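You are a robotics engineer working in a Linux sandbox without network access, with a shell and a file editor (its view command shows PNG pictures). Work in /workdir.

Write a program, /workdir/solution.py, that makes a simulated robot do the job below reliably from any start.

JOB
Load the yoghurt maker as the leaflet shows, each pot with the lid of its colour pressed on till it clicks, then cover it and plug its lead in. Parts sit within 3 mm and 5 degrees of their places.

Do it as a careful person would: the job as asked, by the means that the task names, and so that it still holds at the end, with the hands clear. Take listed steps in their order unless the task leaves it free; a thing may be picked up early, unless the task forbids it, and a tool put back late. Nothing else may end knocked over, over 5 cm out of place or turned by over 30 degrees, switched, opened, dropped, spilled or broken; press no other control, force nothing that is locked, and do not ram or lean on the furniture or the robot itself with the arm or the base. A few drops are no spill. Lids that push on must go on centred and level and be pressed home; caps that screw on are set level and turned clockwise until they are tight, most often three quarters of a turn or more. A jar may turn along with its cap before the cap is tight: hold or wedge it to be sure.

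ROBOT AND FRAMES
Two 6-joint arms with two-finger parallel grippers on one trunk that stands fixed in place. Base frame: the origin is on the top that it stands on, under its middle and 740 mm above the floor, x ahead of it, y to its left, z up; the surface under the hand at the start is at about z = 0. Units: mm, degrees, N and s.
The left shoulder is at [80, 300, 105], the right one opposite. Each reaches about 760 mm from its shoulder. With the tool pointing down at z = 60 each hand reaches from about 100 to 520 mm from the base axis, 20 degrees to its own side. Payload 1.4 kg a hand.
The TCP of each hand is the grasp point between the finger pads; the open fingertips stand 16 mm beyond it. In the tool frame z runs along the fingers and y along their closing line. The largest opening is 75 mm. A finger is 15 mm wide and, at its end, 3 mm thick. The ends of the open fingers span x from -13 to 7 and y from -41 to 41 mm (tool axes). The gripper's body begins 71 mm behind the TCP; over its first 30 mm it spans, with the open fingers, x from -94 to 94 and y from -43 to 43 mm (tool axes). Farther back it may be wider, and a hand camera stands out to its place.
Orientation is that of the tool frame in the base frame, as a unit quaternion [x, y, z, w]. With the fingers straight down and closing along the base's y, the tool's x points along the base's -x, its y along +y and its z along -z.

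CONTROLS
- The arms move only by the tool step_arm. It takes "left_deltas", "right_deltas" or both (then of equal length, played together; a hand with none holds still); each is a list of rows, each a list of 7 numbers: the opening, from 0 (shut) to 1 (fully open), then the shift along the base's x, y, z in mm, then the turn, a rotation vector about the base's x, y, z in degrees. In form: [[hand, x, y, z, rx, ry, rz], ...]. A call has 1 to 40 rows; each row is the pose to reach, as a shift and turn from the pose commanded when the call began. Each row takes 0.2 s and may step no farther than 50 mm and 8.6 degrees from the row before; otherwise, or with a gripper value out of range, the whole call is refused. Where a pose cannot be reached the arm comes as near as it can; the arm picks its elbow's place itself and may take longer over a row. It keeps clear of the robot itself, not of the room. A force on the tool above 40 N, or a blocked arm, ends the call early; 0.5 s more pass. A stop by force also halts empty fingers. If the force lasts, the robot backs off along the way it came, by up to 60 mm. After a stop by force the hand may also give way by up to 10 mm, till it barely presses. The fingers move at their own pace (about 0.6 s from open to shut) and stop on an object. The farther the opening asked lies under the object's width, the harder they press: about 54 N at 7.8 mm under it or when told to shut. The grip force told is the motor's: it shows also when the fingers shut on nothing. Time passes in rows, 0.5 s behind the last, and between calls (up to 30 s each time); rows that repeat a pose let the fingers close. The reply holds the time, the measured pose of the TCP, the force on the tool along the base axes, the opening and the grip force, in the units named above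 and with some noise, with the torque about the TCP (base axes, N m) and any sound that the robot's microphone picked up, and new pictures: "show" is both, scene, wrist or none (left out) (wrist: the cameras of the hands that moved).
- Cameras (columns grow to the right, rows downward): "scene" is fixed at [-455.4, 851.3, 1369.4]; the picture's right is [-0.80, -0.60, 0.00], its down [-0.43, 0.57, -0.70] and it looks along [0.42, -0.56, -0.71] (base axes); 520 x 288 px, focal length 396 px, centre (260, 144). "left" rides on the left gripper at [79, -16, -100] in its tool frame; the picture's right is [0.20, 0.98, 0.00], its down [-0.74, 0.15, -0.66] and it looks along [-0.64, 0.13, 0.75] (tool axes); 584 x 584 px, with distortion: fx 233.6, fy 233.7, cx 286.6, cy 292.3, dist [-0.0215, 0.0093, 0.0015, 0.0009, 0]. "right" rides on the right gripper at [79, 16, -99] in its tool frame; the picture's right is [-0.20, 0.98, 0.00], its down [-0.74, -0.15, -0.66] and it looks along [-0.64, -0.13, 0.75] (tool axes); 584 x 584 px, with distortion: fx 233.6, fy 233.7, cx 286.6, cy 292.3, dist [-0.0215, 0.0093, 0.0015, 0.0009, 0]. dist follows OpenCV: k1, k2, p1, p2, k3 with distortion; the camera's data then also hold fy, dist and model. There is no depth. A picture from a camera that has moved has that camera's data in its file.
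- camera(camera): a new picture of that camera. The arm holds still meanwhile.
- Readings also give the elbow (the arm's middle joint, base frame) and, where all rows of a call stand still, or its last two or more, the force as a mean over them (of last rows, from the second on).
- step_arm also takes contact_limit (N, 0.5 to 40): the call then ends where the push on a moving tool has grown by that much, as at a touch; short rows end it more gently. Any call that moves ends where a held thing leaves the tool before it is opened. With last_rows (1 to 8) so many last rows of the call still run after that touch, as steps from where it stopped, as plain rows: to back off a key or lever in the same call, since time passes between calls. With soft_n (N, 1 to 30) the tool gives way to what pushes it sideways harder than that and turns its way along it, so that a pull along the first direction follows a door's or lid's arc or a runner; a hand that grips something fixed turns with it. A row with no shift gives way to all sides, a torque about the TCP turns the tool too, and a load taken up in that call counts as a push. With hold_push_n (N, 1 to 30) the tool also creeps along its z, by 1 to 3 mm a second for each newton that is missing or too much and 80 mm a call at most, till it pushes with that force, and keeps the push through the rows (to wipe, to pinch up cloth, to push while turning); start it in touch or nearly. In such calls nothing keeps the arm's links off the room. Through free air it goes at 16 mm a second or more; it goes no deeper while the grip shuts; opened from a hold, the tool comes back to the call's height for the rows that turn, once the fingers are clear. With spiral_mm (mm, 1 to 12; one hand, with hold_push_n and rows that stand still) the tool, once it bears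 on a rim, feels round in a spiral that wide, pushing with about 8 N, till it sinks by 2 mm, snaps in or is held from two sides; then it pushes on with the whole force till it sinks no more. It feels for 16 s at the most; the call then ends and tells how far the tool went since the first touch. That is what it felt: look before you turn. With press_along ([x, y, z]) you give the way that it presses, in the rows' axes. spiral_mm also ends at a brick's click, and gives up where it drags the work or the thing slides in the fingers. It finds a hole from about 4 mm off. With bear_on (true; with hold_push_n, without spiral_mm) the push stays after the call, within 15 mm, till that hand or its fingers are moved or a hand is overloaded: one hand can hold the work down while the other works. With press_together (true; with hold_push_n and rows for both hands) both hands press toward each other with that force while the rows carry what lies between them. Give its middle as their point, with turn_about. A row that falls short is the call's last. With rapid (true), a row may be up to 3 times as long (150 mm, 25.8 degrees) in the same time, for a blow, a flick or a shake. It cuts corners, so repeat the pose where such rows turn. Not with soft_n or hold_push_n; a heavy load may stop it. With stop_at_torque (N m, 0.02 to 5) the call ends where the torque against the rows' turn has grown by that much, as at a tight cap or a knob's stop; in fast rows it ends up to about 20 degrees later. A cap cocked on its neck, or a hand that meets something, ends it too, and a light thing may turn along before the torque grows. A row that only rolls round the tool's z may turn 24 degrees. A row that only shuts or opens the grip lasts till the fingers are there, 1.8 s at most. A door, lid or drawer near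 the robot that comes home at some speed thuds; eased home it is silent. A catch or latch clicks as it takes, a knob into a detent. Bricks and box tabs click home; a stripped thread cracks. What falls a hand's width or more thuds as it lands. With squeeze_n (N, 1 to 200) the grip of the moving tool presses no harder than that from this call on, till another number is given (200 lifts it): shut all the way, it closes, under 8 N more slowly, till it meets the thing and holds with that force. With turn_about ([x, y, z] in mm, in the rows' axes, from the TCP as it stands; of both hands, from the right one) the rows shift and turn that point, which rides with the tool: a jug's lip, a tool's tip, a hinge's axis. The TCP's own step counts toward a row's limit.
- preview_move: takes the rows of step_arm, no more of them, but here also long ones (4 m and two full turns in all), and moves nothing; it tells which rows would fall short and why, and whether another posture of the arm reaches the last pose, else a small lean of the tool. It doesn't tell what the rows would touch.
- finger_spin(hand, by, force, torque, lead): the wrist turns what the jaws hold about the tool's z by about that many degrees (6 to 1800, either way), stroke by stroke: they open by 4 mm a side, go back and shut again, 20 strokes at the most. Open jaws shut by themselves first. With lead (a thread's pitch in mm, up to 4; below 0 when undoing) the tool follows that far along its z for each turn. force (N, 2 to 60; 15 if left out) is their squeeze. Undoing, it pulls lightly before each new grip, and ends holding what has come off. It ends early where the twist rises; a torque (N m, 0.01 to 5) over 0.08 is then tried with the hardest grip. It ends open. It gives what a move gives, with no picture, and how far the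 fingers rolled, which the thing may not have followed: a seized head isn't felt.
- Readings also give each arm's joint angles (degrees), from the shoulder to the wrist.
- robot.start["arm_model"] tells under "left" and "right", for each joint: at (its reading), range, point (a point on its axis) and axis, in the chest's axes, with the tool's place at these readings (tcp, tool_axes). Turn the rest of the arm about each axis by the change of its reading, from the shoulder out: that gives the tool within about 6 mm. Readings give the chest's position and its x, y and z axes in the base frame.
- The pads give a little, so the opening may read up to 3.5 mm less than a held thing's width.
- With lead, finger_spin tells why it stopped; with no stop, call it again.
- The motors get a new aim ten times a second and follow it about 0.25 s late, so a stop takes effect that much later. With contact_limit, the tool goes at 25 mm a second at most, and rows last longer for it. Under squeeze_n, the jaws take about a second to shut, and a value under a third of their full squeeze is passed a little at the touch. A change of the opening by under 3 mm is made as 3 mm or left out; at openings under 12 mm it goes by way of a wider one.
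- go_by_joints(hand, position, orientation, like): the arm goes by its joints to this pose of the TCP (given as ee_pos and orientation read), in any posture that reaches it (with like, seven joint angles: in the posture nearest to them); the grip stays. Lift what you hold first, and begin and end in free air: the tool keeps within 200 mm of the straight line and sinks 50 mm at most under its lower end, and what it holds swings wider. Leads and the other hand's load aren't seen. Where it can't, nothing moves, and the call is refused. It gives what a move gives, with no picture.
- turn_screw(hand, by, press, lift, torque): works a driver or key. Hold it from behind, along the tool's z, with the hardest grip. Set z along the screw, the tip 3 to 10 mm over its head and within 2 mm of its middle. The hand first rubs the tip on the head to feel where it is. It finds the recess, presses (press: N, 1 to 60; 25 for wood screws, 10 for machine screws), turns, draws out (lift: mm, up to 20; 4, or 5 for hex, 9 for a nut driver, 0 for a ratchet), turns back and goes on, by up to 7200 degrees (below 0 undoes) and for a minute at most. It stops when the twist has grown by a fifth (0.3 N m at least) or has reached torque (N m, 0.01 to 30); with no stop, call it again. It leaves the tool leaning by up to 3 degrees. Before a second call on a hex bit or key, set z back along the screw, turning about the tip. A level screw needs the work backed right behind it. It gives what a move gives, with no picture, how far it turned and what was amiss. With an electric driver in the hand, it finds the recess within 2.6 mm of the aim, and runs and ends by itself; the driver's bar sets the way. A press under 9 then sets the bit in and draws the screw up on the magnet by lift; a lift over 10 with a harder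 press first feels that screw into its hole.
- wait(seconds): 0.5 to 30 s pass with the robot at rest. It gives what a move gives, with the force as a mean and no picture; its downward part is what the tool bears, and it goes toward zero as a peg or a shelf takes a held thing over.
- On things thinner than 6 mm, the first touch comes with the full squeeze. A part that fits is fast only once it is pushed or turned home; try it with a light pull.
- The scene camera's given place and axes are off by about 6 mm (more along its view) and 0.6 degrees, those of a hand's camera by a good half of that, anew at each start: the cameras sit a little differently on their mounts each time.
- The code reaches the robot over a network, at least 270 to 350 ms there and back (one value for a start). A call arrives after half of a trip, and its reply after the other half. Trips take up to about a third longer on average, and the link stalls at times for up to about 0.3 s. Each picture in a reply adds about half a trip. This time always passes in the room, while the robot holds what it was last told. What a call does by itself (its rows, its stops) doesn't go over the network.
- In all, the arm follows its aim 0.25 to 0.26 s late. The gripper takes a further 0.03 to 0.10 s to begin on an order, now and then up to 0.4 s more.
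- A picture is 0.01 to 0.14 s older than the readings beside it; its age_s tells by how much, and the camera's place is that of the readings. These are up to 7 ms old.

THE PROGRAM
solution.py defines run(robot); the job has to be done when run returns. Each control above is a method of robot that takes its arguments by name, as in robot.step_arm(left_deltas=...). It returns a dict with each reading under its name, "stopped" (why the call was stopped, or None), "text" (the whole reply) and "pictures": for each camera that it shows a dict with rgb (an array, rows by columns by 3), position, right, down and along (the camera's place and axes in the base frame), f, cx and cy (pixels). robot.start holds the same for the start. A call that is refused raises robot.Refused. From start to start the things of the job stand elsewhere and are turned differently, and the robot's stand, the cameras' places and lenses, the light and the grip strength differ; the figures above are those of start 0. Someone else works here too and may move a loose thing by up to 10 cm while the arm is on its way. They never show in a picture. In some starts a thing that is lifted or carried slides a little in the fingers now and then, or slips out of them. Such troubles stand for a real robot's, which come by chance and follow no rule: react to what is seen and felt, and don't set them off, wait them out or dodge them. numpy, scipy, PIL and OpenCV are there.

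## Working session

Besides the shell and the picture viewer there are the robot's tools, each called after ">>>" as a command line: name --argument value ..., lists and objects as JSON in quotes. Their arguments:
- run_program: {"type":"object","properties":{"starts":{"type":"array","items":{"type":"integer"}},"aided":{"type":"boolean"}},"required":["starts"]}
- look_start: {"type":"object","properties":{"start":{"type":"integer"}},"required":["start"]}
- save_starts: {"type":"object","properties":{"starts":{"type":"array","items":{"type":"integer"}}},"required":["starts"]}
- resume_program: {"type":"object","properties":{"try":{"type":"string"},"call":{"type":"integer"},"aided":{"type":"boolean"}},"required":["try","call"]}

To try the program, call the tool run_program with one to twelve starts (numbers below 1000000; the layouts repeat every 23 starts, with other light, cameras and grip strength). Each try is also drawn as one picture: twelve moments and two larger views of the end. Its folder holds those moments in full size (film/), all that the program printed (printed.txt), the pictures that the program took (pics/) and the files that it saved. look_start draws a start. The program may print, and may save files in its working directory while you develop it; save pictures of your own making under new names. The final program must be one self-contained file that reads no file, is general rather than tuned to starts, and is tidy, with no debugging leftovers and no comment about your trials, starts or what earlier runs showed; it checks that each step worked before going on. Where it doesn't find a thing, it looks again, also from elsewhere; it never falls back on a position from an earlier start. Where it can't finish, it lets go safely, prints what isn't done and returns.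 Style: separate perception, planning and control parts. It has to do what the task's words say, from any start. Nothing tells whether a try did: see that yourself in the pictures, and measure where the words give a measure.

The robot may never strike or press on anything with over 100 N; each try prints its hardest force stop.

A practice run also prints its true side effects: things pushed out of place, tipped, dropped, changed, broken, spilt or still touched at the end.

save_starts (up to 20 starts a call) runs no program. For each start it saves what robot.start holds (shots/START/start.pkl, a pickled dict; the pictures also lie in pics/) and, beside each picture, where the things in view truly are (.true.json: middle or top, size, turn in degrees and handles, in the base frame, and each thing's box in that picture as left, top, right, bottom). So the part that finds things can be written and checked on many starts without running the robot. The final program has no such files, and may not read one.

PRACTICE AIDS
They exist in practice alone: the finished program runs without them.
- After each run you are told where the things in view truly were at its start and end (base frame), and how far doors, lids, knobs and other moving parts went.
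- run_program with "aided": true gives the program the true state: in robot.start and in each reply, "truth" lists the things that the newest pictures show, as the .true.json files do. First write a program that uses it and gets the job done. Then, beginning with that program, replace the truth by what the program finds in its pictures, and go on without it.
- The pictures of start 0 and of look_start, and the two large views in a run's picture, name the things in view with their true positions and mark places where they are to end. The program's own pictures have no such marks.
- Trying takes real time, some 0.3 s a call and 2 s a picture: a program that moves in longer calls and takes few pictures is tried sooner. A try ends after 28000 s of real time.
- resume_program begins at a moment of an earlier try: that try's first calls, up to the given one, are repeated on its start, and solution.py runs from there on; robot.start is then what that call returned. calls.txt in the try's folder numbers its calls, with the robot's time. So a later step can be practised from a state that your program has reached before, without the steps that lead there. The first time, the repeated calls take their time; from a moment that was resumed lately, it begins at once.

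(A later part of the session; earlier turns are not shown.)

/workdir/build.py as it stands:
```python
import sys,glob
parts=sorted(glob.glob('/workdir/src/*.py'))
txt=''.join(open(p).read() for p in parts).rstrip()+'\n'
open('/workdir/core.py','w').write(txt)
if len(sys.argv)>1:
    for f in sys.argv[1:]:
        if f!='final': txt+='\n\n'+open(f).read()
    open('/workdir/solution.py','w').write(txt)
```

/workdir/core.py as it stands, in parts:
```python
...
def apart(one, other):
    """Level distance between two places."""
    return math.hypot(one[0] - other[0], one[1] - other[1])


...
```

>>> run_program --starts '[100,101,102,103,104,105,106,107,108,109]' --aided true

```text
start 100: the program ran to its end; ended at 1761 s after 781 calls; force stops 0; side effects: none; picture: runs/068_start100/film.png
truly, at the start (base frame, mm): yoghurt maker middle [411.0, -295.0, 26.0], turned -176.0 degrees; plain yoghurt pot middle [533.0, -651.0, 32.0], turned -86.0 degrees; damson yoghurt pot middle [353.0, -511.0, 32.0], turned -98.0 degrees; quince yoghurt pot middle [403.0, -626.0, 32.0], turned -72.0 degrees; damson yoghurt pot middle [131.0, -606.0, 32.0], turned 72.0 degrees; quince yoghurt pot middle [243.0, -659.0, 32.0], turned 65.0 degrees; damson yoghurt pot middle [487.0, -574.0, 32.0], turned -94.0 degrees; quince yoghurt pot middle [452.0, -482.0, 32.0], turned -27.0 degrees; clear cover middle [511.0, 25.0, 42.0], turned -94.0 degrees; white pot lid middle [475.0, 211.0, 8.0], turned 138.0 degrees; purple pot lid middle [126.0, -206.0, 8.0], turned -84.0 degrees; yellow pot lid middle [175.0, -80.0, 8.0], turned -55.0 degrees; purple pot lid middle [340.0, 46.0, 8.0], turned -78.0 degrees; yellow pot lid middle [131.0, -399.0, 8.0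], turned 96.0 degrees; purple pot lid middle [182.0, 90.0, 8.0], turned -15.0 degrees; yellow pot lid middle [344.0, 189.0, 8.0], turned 80.0 degrees
truly, at the end (base frame, mm): yoghurt maker middle [402.0, -294.0, 26.0], turned -86.0 degrees; plain yoghurt pot middle [405.0, -302.0, 56.0], turned -50.0 degrees; damson yoghurt pot middle [340.0, -271.0, 56.0], turned -57.0 degrees; quince yoghurt pot middle [470.0, -333.0, 56.0], turned -34.0 degrees; damson yoghurt pot middle [410.0, -373.0, 56.0], turned 107.0 degrees; quince yoghurt pot middle [400.0, -231.0, 56.0], turned 140.0 degrees; damson yoghurt pot middle [465.0, -262.0, 56.0], turned -57.0 degrees; quince yoghurt pot middle [346.0, -342.0, 56.0], turned 4.0 degrees; clear cover middle [406.0, -301.0, 86.0], turned -134.0 degrees; white pot lid middle [405.0, -302.0, 84.0], turned 19.0 degrees; purple pot lid middle [465.0, -262.0, 84.0], turned -108.0 degrees; yellow pot lid middle [400.0, -231.0, 84.0], turned -105.0 degrees; purple pot lid middle [410.0, -373.0, 84.0], turned -152.0 degrees; yellow pot lid middle [470.0, -333.0, 84.0], turned 112.0 degrees; purple pot lid middle [340.0, -271.0, 84.0], turned -82.0 degrees; yellow pot lid middle [346.0, -342.0, 84.0], turned 25.0 degrees
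300 load_pot ('yellow', 3) the right arm was stopped
The maker is loaded, covered and plugged in.
calls 781 time 1761.2 cpu 433

start 101: the program ran to its end; ended at 1474 s after 776 calls; force stops 0; side effects: none; picture: runs/068_start101/film.png
truly, at the start (base frame, mm): yoghurt maker middle [396.0, 110.0, 26.0], turned -135.0 degrees; plain yoghurt pot middle [109.0, 110.0, 32.0], turned -56.0 degrees; damson yoghurt pot middle [291.0, -62.0, 32.0], turned 173.0 degrees; quince yoghurt pot middle [222.0, 211.0, 32.0], turned 41.0 degrees; damson yoghurt pot middle [514.0, -17.0, 32.0], turned -114.0 degrees; quince yoghurt pot middle [138.0, 5.0, 32.0], turned -174.0 degrees; damson yoghurt pot middle [196.0, -99.0, 32.0], turned -152.0 degrees; quince yoghurt pot middle [49.0, -88.0, 32.0], turned -69.0 degrees; clear cover middle [769.0, 231.0, 42.0], turned -129.0 degrees; white pot lid middle [323.0, 357.0, 8.0], turned 145.0 degrees; purple pot lid middle [579.0, 367.0, 8.0], turned -170.0 degrees; yellow pot lid middle [435.0, 488.0, 8.0], turned 160.0 degrees; purple pot lid middle [494.0, 588.0, 8.0], turned 84.0 degrees; yellow pot lid middle [331.0, -174.0, 8.0], turned 150.0 degrees; purple pot lid middle [664.0, 406.0, 8.0], turned 48.0 degrees; yellow pot lid middle [678.0, 576.0, 8.0], turned -106.0 degrees
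truly, at the end (base frame, mm): yoghurt maker middle [396.0, 110.0, 26.0], turned -135.0 degrees; plain yoghurt pot middle [392.0, 102.0, 56.0], turned -24.0 degrees; damson yoghurt pot middle [342.0, 52.0, 56.0], turned -176.0 degrees; quince yoghurt pot middle [323.0, 121.0, 56.0], turned -9.0 degrees; damson yoghurt pot middle [462.0, 83.0, 56.0], turned -99.0 degrees; quince yoghurt pot middle [442.0, 153.0, 56.0], turned -149.0 degrees; damson yoghurt pot middle [373.0, 172.0, 56.0], turned -119.0 degrees; quince yoghurt pot middle [412.0, 32.0, 56.0], turned -94.0 degrees; clear cover middle [393.0, 103.0, 86.0], turned -155.0 degrees; white pot lid middle [392.0, 102.0, 84.0], turned 87.0 degrees; purple pot lid middle [373.0, 172.0, 84.0], turned 160.0 degrees; yellow pot lid middle [442.0, 153.0, 84.0], turned 142.0 degrees; purple pot lid middle [342.0, 52.0, 84.0], turned 8.0 degrees; yellow pot lid middle [323.0, 121.0, 84.0], turned 176.0 degrees; purple pot lid middle [462.0, 83.0, 84.0], turned -6.0 degrees; yellow pot lid middle [412.0, 32.0, 84.0], turned -170.0 degrees
148 load_pot ('purple', 6) the purple pot is no longer where it was
The maker is loaded, covered and plugged in.
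calls 776 time 1473.3 cpu 158

start 102: the program ran to its end; ended at 1204 s after 639 calls; force stops 0; side effects: none; picture: runs/068_start102/film.png
truly, at the start (base frame, mm): yoghurt maker middle [352.0, -292.0, 26.0], turned -90.0 degrees; plain yoghurt pot middle [152.0, -487.0, 32.0], turned 11.0 degrees; damson yoghurt pot middle [169.0, -310.0, 32.0], turned 91.0 degrees; quince yoghurt pot middle [407.0, -480.0, 32.0], turned 51.0 degrees; damson yoghurt pot middle [491.0, -627.0, 32.0], turned 115.0 degrees; damson yoghurt pot middle [538.0, -536.0, 32.0], turned -105.0 degrees; quince yoghurt pot middle [548.0, -245.0, 32.0], turned 21.0 degrees; clear cover middle [521.0, 30.0, 42.0], turned -94.0 degrees; white pot lid middle [331.0, 276.0, 8.0], turned -127.0 degrees; purple pot lid middle [73.0, 136.0, 8.0], turned -176.0 degrees; yellow pot lid middle [252.0, -51.0, 8.0], turned -83.0 degrees; purple pot lid middle [115.0, -45.0, 8.0], turned -66.0 degrees; yellow pot lid middle [267.0, -700.0, 8.0], turned -163.0 degrees; purple pot lid middle [138.0, -158.0, 8.0], turned 68.0 degrees; yellow pot lid middle [345.0, 91.0, 8.0], turned -96.0 degrees; lead plug middle [277.0, -120.0, 8.0], turned 90.0 degrees
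truly, at the end (base frame, mm): yoghurt maker middle [353.0, -293.0, 26.0], turned -90.0 degrees; plain yoghurt pot middle [356.0, -300.0, 56.0], turned 71.0 degrees; damson yoghurt pot middle [418.0, -264.0, 56.0], turned 126.0 degrees; quince yoghurt pot middle [355.0, -229.0, 56.0], turned 76.0 degrees; damson yoghurt pot middle [354.0, -372.0, 56.0], turned 154.0 degrees; quince yoghurt pot middle [292.0, -336.0, 56.0], turned -8.0 degrees; damson yoghurt pot middle [292.0, -264.0, 56.0], turned -72.0 degrees; quince yoghurt pot middle [417.0, -336.0, 56.0], turned 9.0 degrees; clear cover middle [356.0, -300.0, 86.0], turned -129.0 degrees; white pot lid middle [356.0, -300.0, 84.0], turned 170.0 degrees; purple pot lid middle [418.0, -264.0, 84.0], turned 74.0 degrees; yellow pot lid middle [355.0, -229.0, 84.0], turned -136.0 degrees; purple pot lid middle [292.0, -264.0, 84.0], turned -134.0 degrees; yellow pot lid middle [292.0, -336.0, 84.0], turned -110.0 degrees; purple pot lid middle [354.0, -372.0, 84.0], turned -1.0 degrees; yellow pot lid middle [417.0, -336.0, 84.0], turned -154.0 degrees
The maker is loaded, covered and plugged in.
639 park  the right hand does not get to where it should
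calls 639 time 1204.1 cpu 135

start 103: the program ran to its end; ended at 1280 s after 680 calls; force stops 0; side effects: none; picture: runs/068_start103/film.png
truly, at the start (base frame, mm): yoghurt maker middle [352.0, -292.0, 26.0], turned -90.0 degrees; plain yoghurt pot middle [494.0, -510.0, 32.0], turned -171.0 degrees; damson yoghurt pot middle [286.0, -485.0, 32.0], turned 113.0 degrees; quince yoghurt pot middle [153.0, -444.0, 32.0], turned -16.0 degrees; damson yoghurt pot middle [583.0, -641.0, 32.0], turned 98.0 degrees; quince yoghurt pot middle [205.0, -616.0, 32.0], turned -87.0 degrees; damson yoghurt pot middle [372.0, -700.0, 32.0], turned 150.0 degrees; quince yoghurt pot middle [390.0, -547.0, 32.0], turned 150.0 degrees; clear cover middle [543.0, 47.0, 42.0], turned -90.0 degrees; white pot lid middle [298.0, 54.0, 8.0], turned -75.0 degrees; purple pot lid middle [257.0, 216.0, 8.0], turned 38.0 degrees; yellow pot lid middle [154.0, -120.0, 8.0], turned 151.0 degrees; purple pot lid middle [401.0, 245.0, 8.0], turned -167.0 degrees; yellow pot lid middle [88.0, -598.0, 8.0], turned 75.0 degrees; purple pot lid middle [283.0, -36.0, 8.0], turned -93.0 degrees; lead plug middle [277.0, -120.0, 8.0], turned 90.0 degrees
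truly, at the end (base frame, mm): yoghurt maker middle [353.0, -293.0, 26.0], turned -90.0 degrees; plain yoghurt pot middle [354.0, -300.0, 56.0], turned -145.0 degrees; damson yoghurt pot middle [292.0, -264.0, 56.0], turned 147.0 degrees; quince yoghurt pot middle [416.0, -336.0, 56.0], turned 69.0 degrees; damson yoghurt pot middle [417.0, -264.0, 56.0], turned 137.0 degrees; quince yoghurt pot middle [355.0, -229.0, 56.0], turned -23.0 degrees; damson yoghurt pot middle [355.0, -371.0, 56.0], turned 147.0 degrees; quince yoghurt pot middle [293.0, -335.0, 56.0], turned -167.0 degrees; clear cover middle [356.0, -300.0, 86.0], turned -126.0 degrees; white pot lid middle [354.0, -300.0, 84.0], turned -131.0 degrees; purple pot lid middle [355.0, -371.0, 84.0], turned -30.0 degrees; yellow pot lid middle [293.0, -335.0, 84.0], turned 108.0 degrees; purple pot lid middle [417.0, -264.0, 84.0], turned 76.0 degrees; yellow pot lid middle [355.0, -229.0, 84.0], turned 158.0 degrees; purple pot lid middle [292.0, -264.0, 84.0], turned -134.0 degrees; yellow pot lid middle [416.0, -336.0, 84.0], turned -17.0 degrees
The maker is loaded, covered and plugged in.
calls 680 time 1279.4 cpu 134

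start 104: the program ran to its end; ended at 1346 s after 717 calls; force stops 0; side effects: none; picture: runs/068_start104/film.png
truly, at the start (base frame, mm): yoghurt maker middle [375.0, 252.0, 26.0], turned 89.0 degrees; plain yoghurt pot middle [506.0, 68.0, 32.0], turned 91.0 degrees; damson yoghurt pot middle [174.0, 257.0, 32.0], turned 162.0 degrees; quince yoghurt pot middle [238.0, 43.0, 32.0], turned 152.0 degrees; damson yoghurt pot middle [393.0, 63.0, 32.0], turned -155.0 degrees; quince yoghurt pot middle [88.0, 137.0, 32.0], turned -119.0 degrees; damson yoghurt pot middle [416.0, -188.0, 32.0], turned -125.0 degrees; quince yoghurt pot middle [449.0, -20.0, 32.0], turned 91.0 degrees; clear cover middle [491.0, 586.0, 42.0], turned -87.0 degrees; white pot lid middle [233.0, 635.0, 8.0], turned -91.0 degrees; purple pot lid middle [208.0, 795.0, 8.0], turned -47.0 degrees; yellow pot lid middle [122.0, 501.0, 8.0], turned -63.0 degrees; purple pot lid middle [5.0, 604.0, 8.0], turned -144.0 degrees; yellow pot lid middle [120.0, -155.0, 8.0], turned 103.0 degrees; purple pot lid middle [298.0, 498.0, 8.0], turned -75.0 degrees; yellow pot lid middle [359.0, 792.0, 8.0], turned -147.0 degrees
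truly, at the end (base frame, mm): yoghurt maker middle [376.0, 270.0, 26.0], turned -61.0 degrees; damson yoghurt pot middle [309.0, 264.0, 56.0], turned 142.0 degrees; damson yoghurt pot middle [419.0, 325.0, 56.0], turned -99.0 degrees; quince yoghurt pot middle [345.0, 202.0, 56.0], turned -85.0 degrees; damson yoghurt pot middle [417.0, 201.0, 56.0], turned -131.0 degrees; clear cover middle [383.0, 265.0, 86.0], turned -128.0 degrees; white pot lid middle [382.0, 263.0, 84.0], turned -162.0 degrees; purple pot lid middle [419.0, 325.0, 84.0], turned -103.0 degrees; yellow pot lid middle [347.0, 326.0, 84.0], turned -120.0 degrees; purple pot lid middle [309.0, 264.0, 84.0], turned 89.0 degrees; yellow pot lid middle [345.0, 202.0, 84.0], turned -148.0 degrees; purple pot lid middle [417.0, 201.0, 84.0], turned -133.0 degrees; yellow pot lid middle [454.0, 263.0, 84.0], turned 117.0 degrees; lead plug middle [309.0, 393.0, 22.0], turned -150.0 degrees; black lead middle [547.0, 542.0, 16.0]
The maker is loaded, covered and plugged in.
calls 717 time 1346.1 cpu 121

start 105: the program ran to its end; ended at 1481 s after 852 calls; force stops 0; side effects: none; picture: runs/068_start105/film.png
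truly, at the start (base frame, mm): yoghurt maker middle [396.0, 180.0, 26.0], turned -135.0 degrees; plain yoghurt pot middle [109.0, -18.0, 32.0], turned 49.0 degrees; damson yoghurt pot middle [209.0, 76.0, 32.0], turned 75.0 degrees; quince yoghurt pot middle [287.0, -27.0, 32.0], turned -60.0 degrees; damson yoghurt pot middle [523.0, 57.0, 32.0], turned 28.0 degrees; quince yoghurt pot middle [95.0, 122.0, 32.0], turned 38.0 degrees; damson yoghurt pot middle [161.0, -87.0, 32.0], turned 83.0 degrees; quince yoghurt pot middle [351.0, -112.0, 32.0], turned -12.0 degrees; clear cover middle [784.0, 320.0, 42.0], turned -128.0 degrees; white pot lid middle [647.0, 422.0, 8.0], turned -139.0 degrees; purple pot lid middle [646.0, 613.0, 8.0], turned -18.0 degrees; yellow pot lid middle [466.0, 490.0, 8.0], turned -171.0 degrees; purple pot lid middle [279.0, 393.0, 8.0], turned -70.0 degrees; yellow pot lid middle [257.0, -162.0, 8.0], turned -117.0 degrees; purple pot lid middle [520.0, 403.0, 8.0], turned -116.0 degrees; yellow pot lid middle [706.0, 527.0, 8.0], turned 108.0 degrees
truly, at the end (base frame, mm): yoghurt maker middle [395.0, 171.0, 26.0], turned -113.0 degrees; damson yoghurt pot middle [351.0, 221.0, 56.0], turned 115.0 degrees; quince yoghurt pot middle [423.0, 228.0, 56.0], turned -34.0 degrees; damson yoghurt pot middle [467.0, 171.0, 56.0], turned 23.0 degrees; clear cover middle [395.0, 162.0, 86.0], turned -150.0 degrees; white pot lid middle [395.0, 163.0, 84.0], turned -171.0 degrees; purple pot lid middle [467.0, 171.0, 84.0], turned -60.0 degrees; yellow pot lid middle [423.0, 228.0, 84.0], turned 138.0 degrees; purple pot lid middle [351.0, 221.0, 84.0], turned -122.0 degrees; yellow pot lid middle [322.0, 155.0, 84.0], turned -79.0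 degrees; yellow pot lid middle [438.0, 106.0, 84.0], turned 126.0 degrees; lead plug middle [453.0, 299.0, 23.0], turned 157.0 degrees; succulent middle [194.0, -435.0, 53.0], turned 3.0 degrees
307 load_pot ('yellow', 5) the yellow pot is no longer where it was
The maker is loaded, covered and plugged in.
calls 852 time 1481.0 cpu 112

start 106: the program ran to its end; ended at 1463 s after 777 calls; force stops 0; side effects: none; picture: runs/068_start106/film.png
truly, at the start (base frame, mm): yoghurt maker middle [396.0, 180.0, 26.0], turned -135.0 degrees; plain yoghurt pot middle [146.0, 33.0, 32.0], turned 18.0 degrees; damson yoghurt pot middle [274.0, 321.0, 32.0], turned -57.0 degrees; quince yoghurt pot middle [232.0, -117.0, 32.0], turned -51.0 degrees; damson yoghurt pot middle [349.0, -127.0, 32.0], turned 47.0 degrees; quince yoghurt pot middle [269.0, 56.0, 32.0], turned 51.0 degrees; damson yoghurt pot middle [148.0, 151.0, 32.0], turned -60.0 degrees; quince yoghurt pot middle [428.0, -35.0, 32.0], turned 15.0 degrees; clear cover middle [756.0, 323.0, 42.0], turned -118.0 degrees; white pot lid middle [628.0, 468.0, 8.0], turned -66.0 degrees; purple pot lid middle [676.0, 587.0, 8.0], turned 135.0 degrees; yellow pot lid middle [381.0, 400.0, 8.0], turned -35.0 degrees; purple pot lid middle [582.0, 642.0, 8.0], turned -78.0 degrees; yellow pot lid middle [99.0, -148.0, 8.0], turned -131.0 degrees; purple pot lid middle [351.0, 583.0, 8.0], turned 145.0 degrees; yellow pot lid middle [492.0, 522.0, 8.0], turned -113.0 degrees
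truly, at the end (base frame, mm): yoghurt maker middle [395.0, 183.0, 26.0], turned -127.0 degrees; plain yoghurt pot middle [393.0, 175.0, 56.0], turned 67.0 degrees; damson yoghurt pot middle [363.0, 242.0, 56.0], turned -89.0 degrees; quince yoghurt pot middle [436.0, 233.0, 56.0], turned -25.0 degrees; damson yoghurt pot middle [350.0, 118.0, 56.0], turned 70.0 degrees; quince yoghurt pot middle [320.0, 185.0, 56.0], turned 62.0 degrees; damson yoghurt pot middle [465.0, 166.0, 56.0], turned -67.0 degrees; quince yoghurt pot middle [421.0, 110.0, 56.0], turned 29.0 degrees; clear cover middle [393.0, 176.0, 86.0], turned -141.0 degrees; white pot lid middle [393.0, 175.0, 84.0], turned -118.0 degrees; purple pot lid middle [465.0, 166.0, 84.0], turned 75.0 degrees; yellow pot lid middle [436.0, 233.0, 84.0], turned -92.0 degrees; purple pot lid middle [350.0, 118.0, 84.0], turned -142.0 degrees; yellow pot lid middle [421.0, 110.0, 84.0], turned -44.0 degrees; purple pot lid middle [363.0, 242.0, 84.0], turned 61.0 degrees; yellow pot lid middle [320.0, 185.0, 84.0], turned -178.0 degrees
197 load_pot ('purple', 6) the right hand does not get to where it should
203 load_pot ('purple', 6) the right hand does not get to where it should
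The maker is loaded, covered and plugged in.
calls 777 time 1462.5 cpu 125

start 107: the program ran to its end; ended at 1483 s after 721 calls; force stops 0; side effects: none; picture: runs/068_start107/film.png
truly, at the start (base frame, mm): yoghurt maker middle [352.0, -292.0, 26.0], turned -90.0 degrees; plain yoghurt pot middle [536.0, -409.0, 32.0], turned 123.0 degrees; damson yoghurt pot middle [360.0, -554.0, 32.0], turned -113.0 degrees; quince yoghurt pot middle [459.0, -586.0, 32.0], turned -12.0 degrees; damson yoghurt pot middle [407.0, -703.0, 32.0], turned 42.0 degrees; quince yoghurt pot middle [171.0, -498.0, 32.0], turned 54.0 degrees; damson yoghurt pot middle [251.0, -767.0, 32.0], turned 162.0 degrees; quince yoghurt pot middle [543.0, -516.0, 32.0], turned -117.0 degrees; clear cover middle [521.0, 58.0, 42.0], turned -101.0 degrees; white pot lid middle [165.0, -154.0, 8.0], turned -150.0 degrees; purple pot lid middle [225.0, 130.0, 8.0], turned -27.0 degrees; yellow pot lid middle [162.0, -271.0, 8.0], turned -134.0 degrees; purple pot lid middle [258.0, -30.0, 8.0], turned 155.0 degrees; yellow pot lid middle [438.0, -474.0, 8.0], turned -94.0 degrees; purple pot lid middle [341.0, -12.0, 8.0], turned -88.0 degrees; yellow pot lid middle [338.0, 104.0, 8.0], turned 24.0 degrees
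truly, at the end (base frame, mm): yoghurt maker middle [353.0, -293.0, 26.0], turned -90.0 degrees; plain yoghurt pot middle [354.0, -300.0, 56.0], turned 136.0 degrees; damson yoghurt pot middle [292.0, -264.0, 56.0], turned -64.0 degrees; quince yoghurt pot middle [417.0, -335.0, 56.0], turned 19.0 degrees; damson yoghurt pot middle [416.0, -264.0, 56.0], turned 98.0 degrees; quince yoghurt pot middle [354.0, -229.0, 56.0], turned 113.0 degrees; damson yoghurt pot middle [354.0, -372.0, 56.0], turned 170.0 degrees; quince yoghurt pot middle [292.0, -336.0, 56.0], turned -117.0 degrees; clear cover middle [356.0, -299.0, 86.0], turned -136.0 degrees; white pot lid middle [354.0, -300.0, 84.0], turned -174.0 degrees; purple pot lid middle [292.0, -264.0, 84.0], turned -88.0 degrees; yellow pot lid middle [417.0, -335.0, 84.0], turned 95.0 degrees; purple pot lid middle [416.0, -264.0, 84.0], turned 107.0 degrees; yellow pot lid middle [354.0, -229.0, 84.0], turned -86.0 degrees; purple pot lid middle [354.0, -372.0, 84.0], turned -177.0 degrees; yellow pot lid middle [292.0, -336.0, 84.0], turned -25.0 degrees
241 load_pot ('yellow', 3) the right arm was stopped
548 lid_pot ('yellow', 5) the left arm was stopped
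The maker is loaded, covered and plugged in.
calls 721 time 1482.9 cpu 222

start 108: the program ran to its end; ended at 1224 s after 639 calls; force stops 0; side effects: none; picture: runs/068_start108/film.png
truly, at the start (base frame, mm): yoghurt maker middle [352.0, -292.0, 26.0], turned -90.0 degrees; plain yoghurt pot middle [127.0, -432.0, 32.0], turned 57.0 degrees; damson yoghurt pot middle [165.0, -727.0, 32.0], turned 35.0 degrees; quince yoghurt pot middle [524.0, -377.0, 32.0], turned -88.0 degrees; damson yoghurt pot middle [408.0, -709.0, 32.0], turned -37.0 degrees; quince yoghurt pot middle [427.0, -464.0, 32.0], turned -94.0 degrees; damson yoghurt pot middle [169.0, -605.0, 32.0], turned 163.0 degrees; quince yoghurt pot middle [321.0, -490.0, 32.0], turned 25.0 degrees; clear cover middle [529.0, 72.0, 42.0], turned -72.0 degrees; white pot lid middle [322.0, 55.0, 8.0], turned -75.0 degrees; purple pot lid middle [165.0, 184.0, 8.0], turned -89.0 degrees; yellow pot lid middle [308.0, -47.0, 8.0], turned -101.0 degrees; purple pot lid middle [173.0, -145.0, 8.0], turned 130.0 degrees; yellow pot lid middle [511.0, -599.0, 8.0], turned -22.0 degrees; purple pot lid middle [134.0, -39.0, 8.0], turned -150.0 degrees; yellow pot lid middle [265.0, 156.0, 8.0], turned 179.0 degrees
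truly, at the end (base frame, mm): yoghurt maker middle [353.0, -293.0, 26.0], turned -90.0 degrees; damson yoghurt pot middle [354.0, -372.0, 56.0], turned -46.0 degrees; quince yoghurt pot middle [292.0, -336.0, 56.0], turned -63.0 degrees; clear cover middle [356.0, -299.0, 86.0], turned -111.0 degrees; purple pot lid middle [354.0, -372.0, 84.0], turned 47.0 degrees; purple pot lid middle [292.0, -264.0, 84.0], turned 145.0 degrees; yellow pot lid middle [292.0, -336.0, 84.0], turned 119.0 degrees
69 load_pot ('purple', 2) the purple pot is no longer where it was
The maker is loaded, covered and plugged in.
calls 639 time 1224.0 cpu 131

start 109: the program ran to its end; ended at 1158 s after 642 calls; force stops 0; side effects: none; picture: runs/068_start109/film.png
truly, at the start (base frame, mm): yoghurt maker middle [352.0, -292.0, 26.0], turned -90.0 degrees; plain yoghurt pot middle [175.0, -343.0, 32.0], turned 142.0 degrees; damson yoghurt pot middle [399.0, -625.0, 32.0], turned -134.0 degrees; quince yoghurt pot middle [49.0, -482.0, 32.0], turned 24.0 degrees; damson yoghurt pot middle [523.0, -258.0, 32.0], turned 0.0 degrees; quince yoghurt pot middle [215.0, -534.0, 32.0], turned 1.0 degrees; damson yoghurt pot middle [282.0, -623.0, 32.0], turned -82.0 degrees; quince yoghurt pot middle [425.0, -480.0, 32.0], turned 83.0 degrees; clear cover middle [537.0, 31.0, 42.0], turned -94.0 degrees; white pot lid middle [356.0, 66.0, 8.0], turned 174.0 degrees; purple pot lid middle [182.0, 149.0, 8.0], turned -63.0 degrees; purple pot lid middle [155.0, 54.0, 8.0], turned 59.0 degrees; yellow pot lid middle [388.0, -749.0, 8.0], turned -168.0 degrees; yellow pot lid middle [262.0, 240.0, 8.0], turned -87.0 degrees; lead plug middle [277.0, -120.0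, 8.0], turned 90.0 degrees; cactus middle [645.0, 290.0, 81.0], turned -56.0 degrees
truly, at the end (base frame, mm): yoghurt maker middle [353.0, -293.0, 26.0], turned -90.0 degrees; plain yoghurt pot middle [355.0, -301.0, 56.0], turned -133.0 degrees; quince yoghurt pot middle [417.0, -336.0, 56.0], turned 128.0 degrees; damson yoghurt pot middle [293.0, -265.0, 56.0], turned -14.0 degrees; damson yoghurt pot middle [354.0, -372.0, 56.0], turned -69.0 degrees; quince yoghurt pot middle [292.0, -336.0, 56.0], turned 118.0 degrees; clear cover middle [356.0, -301.0, 86.0], turned -129.0 degrees; white pot lid middle [355.0, -301.0, 84.0], turned 122.0 degrees; purple pot lid middle [354.0, -372.0, 84.0], turned 177.0 degrees; yellow pot lid middle [355.0, -229.0, 84.0], turned -147.0 degrees; purple pot lid middle [416.0, -264.0, 84.0], turned -11.0 degrees; yellow pot lid middle [292.0, -336.0, 84.0], turned -108.0 degrees; yellow pot lid middle [417.0, -336.0, 84.0], turned -164.0 degrees
31 load_pot ('white', 0) the white pot is no longer where it was
The maker is loaded, covered and plugged in.
calls 642 time 1157.4 cpu 120
```

```bash
cd /workdir; W=210 ./trc 068_start102 628 640; echo; W=210 ./trc 068_start106 180 206; echo; grep -h "plan.*flip" runs/068*/trace.txt | head
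```

```text
628 1180s   bear 21 [ 0.6 -4.5 -2.   0.8 -0.  -2.2] [-3.6 24.7 12. ] False
629 1182s ! heard: snap
629 1182s   bear 24 [ 0.2 -9.2 -3.   0.5  0.3 -2.4] [-1.8 26.5  9.5] True
630 1185s   bear 0 [ 0.2 -2.1 -1.6  1.9 -0.4 -1.5] [1.9 4.3 3.9] True
634 1191s  admit True 0.65/32 [-0.5  1.6  0.7] ([ 355., -152.,   15.]), 91)
635 1199s ! right hand : row 34 (row 34: joint 4 at its end (1 is at the shoulder); short by 5.0 mm and 3.0 degrees)
637 1202s ! right hand : row 2 (row 2: joint 4 at its end (1 is at the shoulder); short by 10.0 mm and 7.0 degrees)
638 1203s ! right hand : row 2 (row 2: joint 4 at its end (1 is at the shoulder); short by 5.0 mm and 3.0 degrees)
639 1204s ! right hand : row 2 (row 2: joint 4 at its end (1 is at the shoulder); short by 12.0 mm and 7.0 degrees)
639 1204s TROUBLE park the right hand does not get to where it should

180 354s  drift 1.15
180 354s plan 0
180 354s lookout [243.8 483.8   0. ]
182 361s plan 0
182 361s lookout [399.4 639.4   0. ]
184 367s plan 0
184 367s lookout [243.8 116.2   0. ]
186 376s plan 0
186 376s lookout [399.4 -39.4   0. ]
188 382s plan 0
188 382s lookout [ 320. -300.    0.]
191 396s plan 0
191 396s lookout [ 243.8 -116.2    0. ]
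193 402s  confirm yellow pot True [ 245.3 -115.5   -2.9] 0.85/64 ([ 232., -117.,    0.]), 0)
193 402s plan 1 fit left purple pot [156.7 153.5   0. ] t15/30 [472.5 167.8  25.3] 1.45
194 408s ! right hand : row 19 (row 19: joint 4 at its end (1 is at the shoulder); short by 15.0 mm and 5.0 degrees)
195 409s ! right hand : row 1 (row 1: joint 4 at its end (1 is at the shoulder); short by 8.0 mm and 2.0 degrees)
196 410s ! right hand : row 2 (row 2: joint 4 at its end (1 is at the shoulder); short by 17.0 mm and 6.0 degrees)
197 411s ! right hand : row 1 (row 1: joint 4 at its end (1 is at the shoulder); short by 11.0 mm and 3.0 degrees)
197 411s TROUBLE load_pot the right hand does not get to where it should
199 414s plan 1 fit left purple pot [156.7 153.5   0. ] t15/-46 [472.5 167.8  25.3] 1.78
200 416s ! right hand : row 4 (row 4: joint 4 at its end (1 is at the shoulder); short by 13.0 mm and 4.0 degrees)
201 418s ! right hand : row 1 (row 1: joint 4 at its end (1 is at the shoulder); short by 7.0 mm and 2.0 degrees)
202 419s ! right hand : row 1 (row 1: joint 4 at its end (1 is at the shoulder); short by 12.0 mm and 4.0 degrees)
203 420s ! right hand : row 1 (row 1: joint 4 at its end (1 is at the shoulder); short by 9.0 mm and 3.0 degrees)
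203 420s TROUBLE load_pot the right hand does not get to where it should
205 423s plan 1 fit left purple pot [156.7 153.5   0. ] t15/46 [472.5 167.8  25.3] 1.78

564 1186s plan 1 flip right yellow lid [170.9 -51.3   3.5] t45/15 [170.9 -51.3   3.5] 2.29
```

View /workdir/runs/068_start102/film.png

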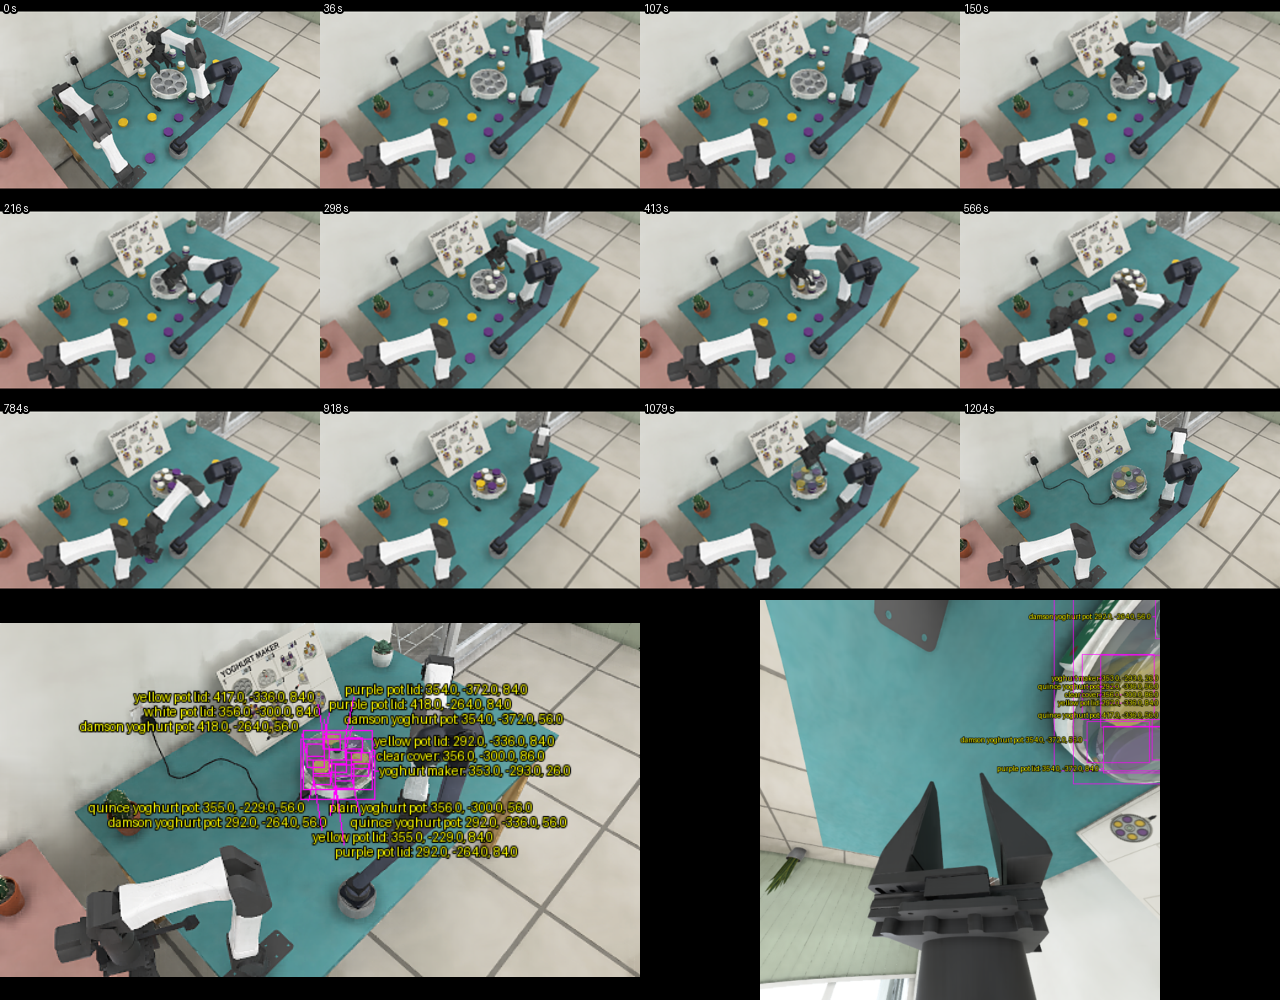

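```bash
cd /workdir && grep -n "def rest_pose" -A6 src/*; grep -n "def stance" -A8 src/*; grep -l "plan.*flip" runs/068*/trace.txt; W=160 ./trc 068_start107 545 600 | grep -vE "drift|maker"| head -60; W=400 ./trc 068_start106 0 182 | grep -E "survey|STEP|plan|lookout"
```

```text
src/60_room.py:109:def rest_pose(arm):
src/60_room.py-110-    return stance(arm, -60 * arm.linkage.side, 190, 175, 3)
src/60_room.py-111-
src/60_room.py-112-
src/60_room.py-113-class Space:
src/60_room.py-114-    """Finds free ways for one hand among the things of a scene, while the other arm rests."""
src/60_room.py-115-
src/60_room.py:104:def stance(arm, swing, radius, z, tilt):
src/60_room.py-105-    """A pose that faces away from the arm's foot."""
src/60_room.py-106-    return hand_pose(arm.linkage.base + radius * unit(swing) + z * UP, swing, tilt)
src/60_room.py-107-
src/60_room.py-108-
src/60_room.py-109-def rest_pose(arm):
src/60_room.py-110-    return stance(arm, -60 * arm.linkage.side, 190, 175, 3)
src/60_room.py-111-
src/60_room.py-112-
runs/068_start107/trace.txt
547 1127s  load [-2.2  0.1 11.8] pitch 43.5 lean 1.63 [ 146.9 -249.2   64.2] 0.24/9 1.00/38 w 54.1 ([ 153., -250.,   55.]), 0)
548 1135s ! heard: thud | stopped in row 30 (left hand): the held thing left the tool; the commanded pose is now the measured one
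548 1135s TROUBLE lid_pot the left arm was stopped
550 1138s plan 1 fit right yellow lid [ 416.2 -701.2    0. ] t25/0 [ 419.8 -335.6   77.3] 5.3
554 1156s  confirm yellow lid False [ 416.2 -701.2    0. ] 0.00/0 ([ 354., -372.,   76.]), 0)
554 1156s plan 0
554 1156s lookout [ 416.2 -701.2    0. ]
556 1161s plan 0
556 1161s lookout [ 447.  -300.5    0.8]
558 1168s plan 0
558 1168s lookout [ 320. -300.    0.]
560 1173s plan 0
560 1173s lookout [ 243.8 -116.2    0. ]
562 1179s  confirm plug True [ 279.3 -120.8   -1.8] 0.98/45 None
562 1179s plan 1 fit right yellow lid [170.6 -51.    0. ] t15/0 [ 419.8 -335.6   77.3] 3.65
564 1186s  confirm yellow lid True [170.9 -51.3   3.5] 0.96/44 ([ 153., -250.,   55.]), 0)
564 1186s plan 1 flip right yellow lid [170.9 -51.3   3.5] t45/15 [170.9 -51.3   3.5] 2.29
567 1192s  confirm yellow lid True [170.9 -49.9   4.7] 1.00/46 ([ 153., -250.,   55.]), 0)
572 1199s  sink -0.31 off [-0.6  0. ] F [-0.9 -0.8  0.4]
576 1205s  load [-0.4 -0.  11.9] pitch 43.75 lean 1.8 [170.2 -48.4  66.7] 0.97/37 0.97/37 w 54.1 ([168., -50.,  61.]), 179)
583 1222s  sink 4.16 off [-1.2 -0.3] F [ 4.5 -0.9  7.7]
585 1225s   bear 3.0 [-2.5  0.6 -0.2  0.1  0.7 -0.6] [-0.3  0.   5.6] True
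586 1227s   bear 4.5 [-3.6  0.9 -1.3 -0.2  1.2 -0.6] [-3.2 -0.6  4.3] True
587 1228s   bear 6.0 [-4.4  1.4 -1.9 -0.2  1.6 -1. ] [-3.6 -0.2  5.7] True
588 1230s   bear 7.5 [-3.9  1.9 -2.5  0.2  1.6 -0.7] [-1.9  1.3  7. ] True
589 1232s   bear 9.0 [-3.3  1.6 -4.1  0.6  1.2 -0.7] [-2.9  1.   7.5] True
590 1233s   bear 10.5 [-2.9  1.1 -7.9  0.5  1.  -0.7] [ 1.4 -0.2  9.6] True
591 1235s   bear 12.0 [ -1.2  -1.4 -13.3  -0.2  -0.4   0.4] [-0.8  0.6 14.4] True
592 1237s   bear 0 [ -2.7  -2.  -10.7   0.    0.5   0.8] [-1.6 -2.2  7.1] True
593 1240s lookout [165.  15.   0.]
595 1248s  confirm yellow lid True [164.6  12.3   1.1] 1.00/46 ([163.,  11.,   0.]), 0)
595 1248s plan 1 fit right yellow lid [164.6  12.3   1.1] t15/0 [ 419.8 -335.6   77.3] 3.65
597 1254s  confirm yellow lid True [165.3  12.2   2.9] 0.96/44 ([163.,  11.,   0.]), 0)
597 1254s plan 1 fit right yellow lid [165.3  12.2   2.9] t15/0 [ 419.8 -335.6   77.3] 3.65
600 1261s  confirm yellow lid True [165.6  12.8   3.3] 1.00/46 ([163.,  11.,   0.]), 0)
0 0s STEP 0 f () cpu1
24 61s survey [399.4 176.8   0. ] [[-0.2,  0. , -0.3,  0.4,  1.4,  5. ,  7.1,  0.1,  0.1,  0.2, -0.3]), [ 0.5,  0.3, -0.3, -4.9, -1.3,  2.2, -7.1, -0.1, -0.4, -0.2, -0.1])] ppo2.8@280,323 yli1.9@385,402 yli1.0@496,526 pli1.1@355,586 wli0.6@631,472 gco1.1@763,330 dpl1.8@470,360 ypo1.9@278,57 ypo1.9@436,-32 pli0.6@586,648 ppo1.2@157,152 wpo0.8@155,32 ppo2.1@358,-124 yli1.2@110,-148 pli0.3@680,593 yp
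24 61s STEP 1 face_socket () cpu37
24 61s lookout [469.6 360.    0. ]
64 159s STEP 2 load_pot ('white', 0) cpu41
64 159s plan 1 fit left white pot [154.9  32.2   0. ] t15/0 [398.3 178.8  26.9] 0.78
66 167s plan 1 fit left white pot [154.7  31.6   1.6] t15/0 [398.3 178.8  26.9] 0.78
101 219s STEP 3 load_pot ('purple', 2) cpu43
101 219s plan 2 fit left purple pot [280.1 322.8   0. ] t15/0 [371.2 243.2  27.2] 1.4
103 225s plan 1 fit left purple pot [281.2 322.   -0.8] t15/0 [371.2 243.2  27.2] 1.39
138 277s STEP 4 load_pot ('purple', 4) cpu46
138 277s plan 1 fit left purple pot [ 358.4 -123.8    0. ] t20/0 [356.6 121.4  26.7] 2.42
140 285s plan 1 fit left purple pot [ 360.8 -127.     1.9] t25/0 [356.6 121.4  26.7] 2.48
174 337s STEP 5 load_pot ('purple', 6) cpu49
174 337s plan 0
174 337s lookout [485.7 145.8   1.3]
176 342s plan 0
176 342s lookout [320. 300.   0.]
178 348s plan 0
178 348s lookout [540. 300.   0.]
180 354s plan 0
180 354s lookout [243.8 483.8   0. ]
182 361s plan 0
182 361s lookout [399.4 639.4   0. ]
```

```bash
cd /workdir && cat src/55*; ./trc 068_start106 24 174 | grep -E "confirm"
```

```text
# =============================================================================
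# Perception: the map of the table
# =============================================================================

def pose_in_hand(tool, thing):
    """How a standing thing sits between the fingers that have just shut on it, in the tool frame."""
    pose = inverse(tool) @ standing(thing.place, heading_of(tool) + 180 * (thing.kind == "plug"))
    up = pose[:3, 2] * [1, 0, 1] / math.hypot(pose[0, 2], pose[2, 2])
    across = np.array([0.0, math.copysign(1, pose[1, 1]), 0.0])
    pose[:3, :3], pose[1, 3] = np.transpose([np.cross(across, up), across, up]), 0.0
    return pose


def measure_load(view, load):
    """Update a held thing's pose in the tool frame: it can slide along the fingers and pivot between them."""
    pivot = shift(*apply(inverse(load.pose), (0, 0, 11)))
    last = view.tool @ load.pose @ pivot
    if load.kind == "cover" and apply(inverse(view.tool @ load.pose), view.eye)[2] < COVER_TOP + 15:
        return      # from so low down its knob cannot be made out
    loose, sure = (0.25, 0.7) if load.kind == "plug" else (1.0, 0.9)    # a plug's outline hardly tells its pitch

    def shape(eye):
        return held_edges(load, apply(pivot, eye)) - np.r_[pivot[:3, 3], np.zeros(6)]

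    def fit_from(x, z, pitch, doubt, reaches):
        freedom = [doubt, 0.3, doubt, 0, loose * doubt, 0]
        return fit_edges(view, shape, last @ shift(x, 0, z) @ turn(1, pitch), freedom, reaches)

    def merit(fit):
        change = difference(last, fit.pose)
        return fit.score * (1 - 0.02 * length(change[:3]) - 0.003 * length(change[3:]))

    fit = fit_from(0, 0, 0, 1.5, (4, 3, 2, 2))
    if fit.share < sure:
        starts = product((-8, -4, 0, 4, 8), (-12, -8, -4, 0, 4), (-14, -7, 0, 7, 14))
        slid = max((fit_from(*start, 2.5, (7, 4, 3, 2, 2)) for start in starts), key=merit)
        fit = slid if merit(slid) > 1.05 * merit(fit) + 2 else fit
    if fit.share > 0.55:
        load.pose = inverse(view.tool) @ fit.pose @ inverse(pivot)


class Scene:
    """What the pictures so far tell: the maker, what is in it, the loose things and the bare table."""

    def __init__(self):
        self.maker = None
        self.fitted = []    # things in or on the maker, posed in its frame
        self.loose = []
        self.hints = []     # places where something went missing
        self.bare = np.zeros(GRID.shape[:2], bool)

    def on_maker(self, part):
        return replace(part, pose=self.maker.pose @ part.pose)

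    def things(self):
        """Everything known, posed in the base frame."""
        return self.loose + [self.maker] + [self.on_maker(part) for part in self.fitted] if self.maker else self.loose

    def solids(self, without=()):
        return [solid for thing in self.things() if thing not in without for solid in thing.solids]

    def of_kind(self, kind, colour):
        """The loose things of this sort that are worth going to."""
        things = [thing for thing in self.loose if (thing.kind, thing.colour) == (kind, colour)]
        most = max((thing.support for thing in things), default=0)
        return [thing for thing in things if thing.support > min(0.5 * most, 0.7)]

    def take_in(self, view, held=None):
        """Bring the map up to date with a picture."""
        view.blockers = [thing.blocker for thing in self.things() + [held] if thing and thing not in self.loose]
        self.loose = [thing for thing in self.loose if not self._is_gone(view, thing)]
        for one in find_things(view, 0.7):
            self._add(one)
        view.blockers = []
        table, seen = overhead(view, "table", 0)
        near = np.linalg.norm(GRID - view.eye, axis=2) < 2.3 * view.eye[2]
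        self.bare |= ndimage.binary_erosion((table > 0.7) & (seen > 0.9) & near, iterations=2)

    @staticmethod
    def _is_gone(view, thing):
        size = 6 if thing.kind in ("cover", "plug") else 16
        if length(view.eye - thing.place) > 25 * size or thing.error > size:
            return False
        return view.share("table", apply(thing.pose, rings((size, 1.5 * size), MIDDLE[thing.kind]))) > 0.9

    def _add(self, one):
        if apart(one.place, self.maker.place) < RADIUS["maker"] + 15:
            return
        pose, support = standing(one.place, one.yaw), one.share / one.error ** 0.5
        for thing in sorted(self.loose, key=lambda thing: length(thing.place - one.place)):
            gate = min(70, 15 + 2 * (thing.error + one.error))
            if (thing.kind, thing.colour) == (one.kind, one.colour) and apart(thing.place, one.place) < gate:
                thing.support += support
                if one.error < max(thing.error, 3.5):
                    thing.pose, thing.error = pose, one.error
                return
        self.loose.append(Thing(one.kind, one.colour, pose, one.error, support))
        if one.error < 5:
            self._oust_others(self.loose[-1])

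    def _oust_others(self, sure):
        """Strike out whatever was thought to stand where this thing surely does."""
        self.loose = [thing for thing in self.loose if thing is sure or "plug" in (thing.kind, sure.kind)
                      or apart(thing.place, sure.place) > RADIUS[thing.kind] + RADIUS[sure.kind] - 20]

    def confirm(self, view, thing, doubt):
        """Measure a loose thing in a close picture. False if it is not where it was."""
        view.blockers = [other.blocker for other in self.things() if other is not thing and other.error < 8]
        fit = fit_standing(view, thing, doubt, 5.0, 0.8) or fit_standing(view, thing, doubt + 9, 10.0, 0.8)
        view.blockers = []
        if not fit or not -10 < fit[0].pose[2, 3] < 17:
            return False
        thing.pose, thing.error, thing.support = fit[0].pose, 1.5, thing.support + 1
        thing.upturned = thing.kind == "lid" and is_upturned(view, thing)
        self._oust_others(thing)
        return True

    def review(self, view, place):
        """Measure what is thought to stand at a place. What does not show there loses support, and at last its entry."""
        for thing in sorted(self.loose, key=lambda thing: -thing.support):
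            if thing in self.loose and apart(thing.place, place) < 40 and not self.confirm(view, thing, 12):
                thing.support -= 0.5
        self.loose = [thing for thing in self.loose if thing.support > 0]

    def forget(self, thing):
        self.loose = [other for other in self.loose if other is not thing]
        self.hints.append(thing.place)

    def lifted(self, thing):
        self.loose.remove(thing)
        self.bare |= np.linalg.norm(GRID - thing.place, axis=2) < RADIUS[thing.kind] + 15

    def track_maker(self, view, held=None, doubt=5.0):
        """Measure the maker, with what stands in it, in a close picture. False if it does not show."""
        parts, sure = [Thing("maker", "white", np.eye(4))] + self.fitted, 0.52
        if held and held.kind == "cover":       # only the lids show well through it
            parts, sure = [part for part in self.fitted if part.kind == "lid"], 0.35

        def fit_from(x, y, doubt):
            return fit_maker(view, shift(x, y, 0) @ self.maker.pose, doubt, partial(stack_edges, parts))

        view.blockers = [held.blocker] if held else []
        fit = best_fit([fit_from(0, 0, doubt / 2), fit_from(0, 0, doubt)])
        if fit.share < sure:    # it may have been moved
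            steps = range(-105, 106, 15)
            far = best_fit(fit_from(x, y, 10) for x, y in product(steps, steps) if math.hypot(x, y) < 112)
            fit = far if far.score > 1.1 * fit.score and far.share > 0.8 * sure else fit
        view.blockers = []
        if fit.share < 0.6 * sure or fit.count < 35:
            return False
        self.maker.pose = standing(apply(fit.pose, DECK * UP) - DECK * UP, bearing(fit.pose[:, 0]))
        return True

    def track_socket(self, view, held):
        """Measure the socket's boss from above."""
        view.blockers = [(held.pose, 18.0, HEIGHT["plug"])]
        fits = [fit_edges(view, boss_edges, self.maker.pose, [doubt, doubt, 0.3, 0, 0, 0.3], reaches)
                for doubt, reaches in ((2, (5, 3, 2, 2)), (6, (20, 14, 10, 6, 4, 3, 2)))]
        view.blockers = []
        fit = max(fits, key=lambda fit: fit.count)
        if fit.share > 0.55 and fit.count > 15:
            self.maker.pose = fit.pose
        return fit.share > 0.55 and fit.count > 15

    def admit(self, view, part):
        """Count a part, posed in the maker's frame, as fitted if the picture shows it there and all the way down."""
        thing = self.on_maker(part)
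        fit = fit_edges(view, thing.edges, thing.pose, [3, 3, 2, 0, 0, 0], (8, 5, 3, 2))
        sits = fit.share > 0.3 and fit.pose[2, 3] < thing.place[2] + 3.3
        if sits:
            self.fitted.append(part)
        return sits

    def is_charted(self, place, radius=120.0):
        """Whether the table round a place has been seen to bear nothing but known things."""
        known = self.bare.copy()
        for x, y, size, _ in self.solids():
            known |= np.hypot(GRID[..., 0] - x, GRID[..., 1] - y) < size + 30
        return known[np.linalg.norm(GRID - place * [1, 1, 0], axis=2) < radius].mean() > 0.88

    def has_room(self, thing, place, margin=8.0):
        return all(apart(solid, place) > solid[2] + RADIUS[thing.kind] + margin for solid in self.solids([thing]))

    def free_spots(self, thing, margin):
        """Places on the bare table with room for the thing, for fingers round it and for a margin more."""
        bare = self.bare if thing.kind != "cover" else ndimage.binary_closing(self.bare, iterations=5)
        room = ndimage.distance_transform_edt(bare, CELL)
        for x, y, radius, _ in self.solids([thing]):
            room = np.minimum(room, np.hypot(GRID[..., 0] - x, GRID[..., 1] - y) - radius - 25)
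        return GRID[::3, ::3][room[::3, ::3] > RADIUS[thing.kind] + margin - 4]

26 98s  confirm plug True [472.9 358.9  -2.5] 0.96/44 None
66 167s  confirm white pot True [154.7  31.6   1.6] 0.95/60 ([146.,  33.,   0.]), 0)
69 172s  confirm white pot True [154.5  32.5   2.2] 0.74/52 ([146.,  33.,   0.]), 0)
103 225s  confirm purple pot True [281.2 322.   -0.8] 0.89/64 ([274., 321.,   0.]), 0)
106 230s  confirm purple pot True [281.1 321.4  -0.4] 0.90/66 ([274., 321.,   0.]), 0)
140 285s  confirm purple pot True [ 360.8 -127.     1.9] 0.88/65 ([ 349., -127.,    0.]), 0)
143 290s  confirm purple pot True [ 361.4 -126.9    4. ] 0.93/69 ([ 349., -127.,    0.]), 0)
```

```bash
cd /workdir && cat > tmp/g1.py <<'EOF'
from dev1 import *
V,L=pickle.load(open('runs/068_start106/views.pkl','rb'))
last=None
for v in V:
    c=[t for t in v['loose'] if apart(t['pose'][:3,3],np.array([157,152,0]))<70]
    s=' '.join(f"{t['colour']}{t['kind']} {t['pose'][:2,3]} e{t['error']:.1f} s{t['support']:.1f}" for t in c)
    if s!=last: print(v['n'],v['by'],s)
    last=s
    if v['n']>200: break
EOF
./py tmp/g1.py; grep -n "def rviews" -A14 dev1.py
```

```text
2 f 
26 look_at purplepot [156.54 151.52] e3.0 s1.2
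69 descend whitelid [172.01 156.47] e2.9 s0.5
188 look_at whitelid [164.17 135.56] e3.4 s0.8
207 inspect whitelid [164.17 135.56] e3.4 s0.8 purplepot [156.74 153.51] e8.4 s0.3
46:def rviews(run,keep=lambda x:True):
47-    """views recorded by exp/dev.py"""
48-    d=glob.glob(f'runs/{run}*')[0]; V,log=pickle.load(open(d+'/views.pkl','rb')); out={}; off=0
49-    F=sorted(glob.glob(d+'/pics/*.png')); F=[f for f in F if not os.path.basename(f).startswith('000')]
50-    keys=list(dict.fromkeys((x['n'],x['arm']) for x in V)); byn={(int(os.path.basename(f).split('_')[0]),os.path.basename(f).split('_')[1][:-4]):f for f in F}
51-    if not all(k in byn for k in keys):
52-        ks=sorted(byn); idx={}
53-        for k in keys:
54-            x=[x for x in V if (x['n'],x['arm'])==k][0]
55-            idx[k]=min((q for q in ks if q[1]==k[1]),key=lambda q:length(np.subtract(json.load(open(byn[q][:-4]+'.json'))['position'],x['pic']['position'])))
56-        byn={k:byn[q] for k,q in idx.items()}
57-    for x in V:
58-        k=(x['n'],x['arm'])
59-        if x['n'] in out: out[x['n']].bys.append(x['by']); continue
60-        if not keep(x): continue
```

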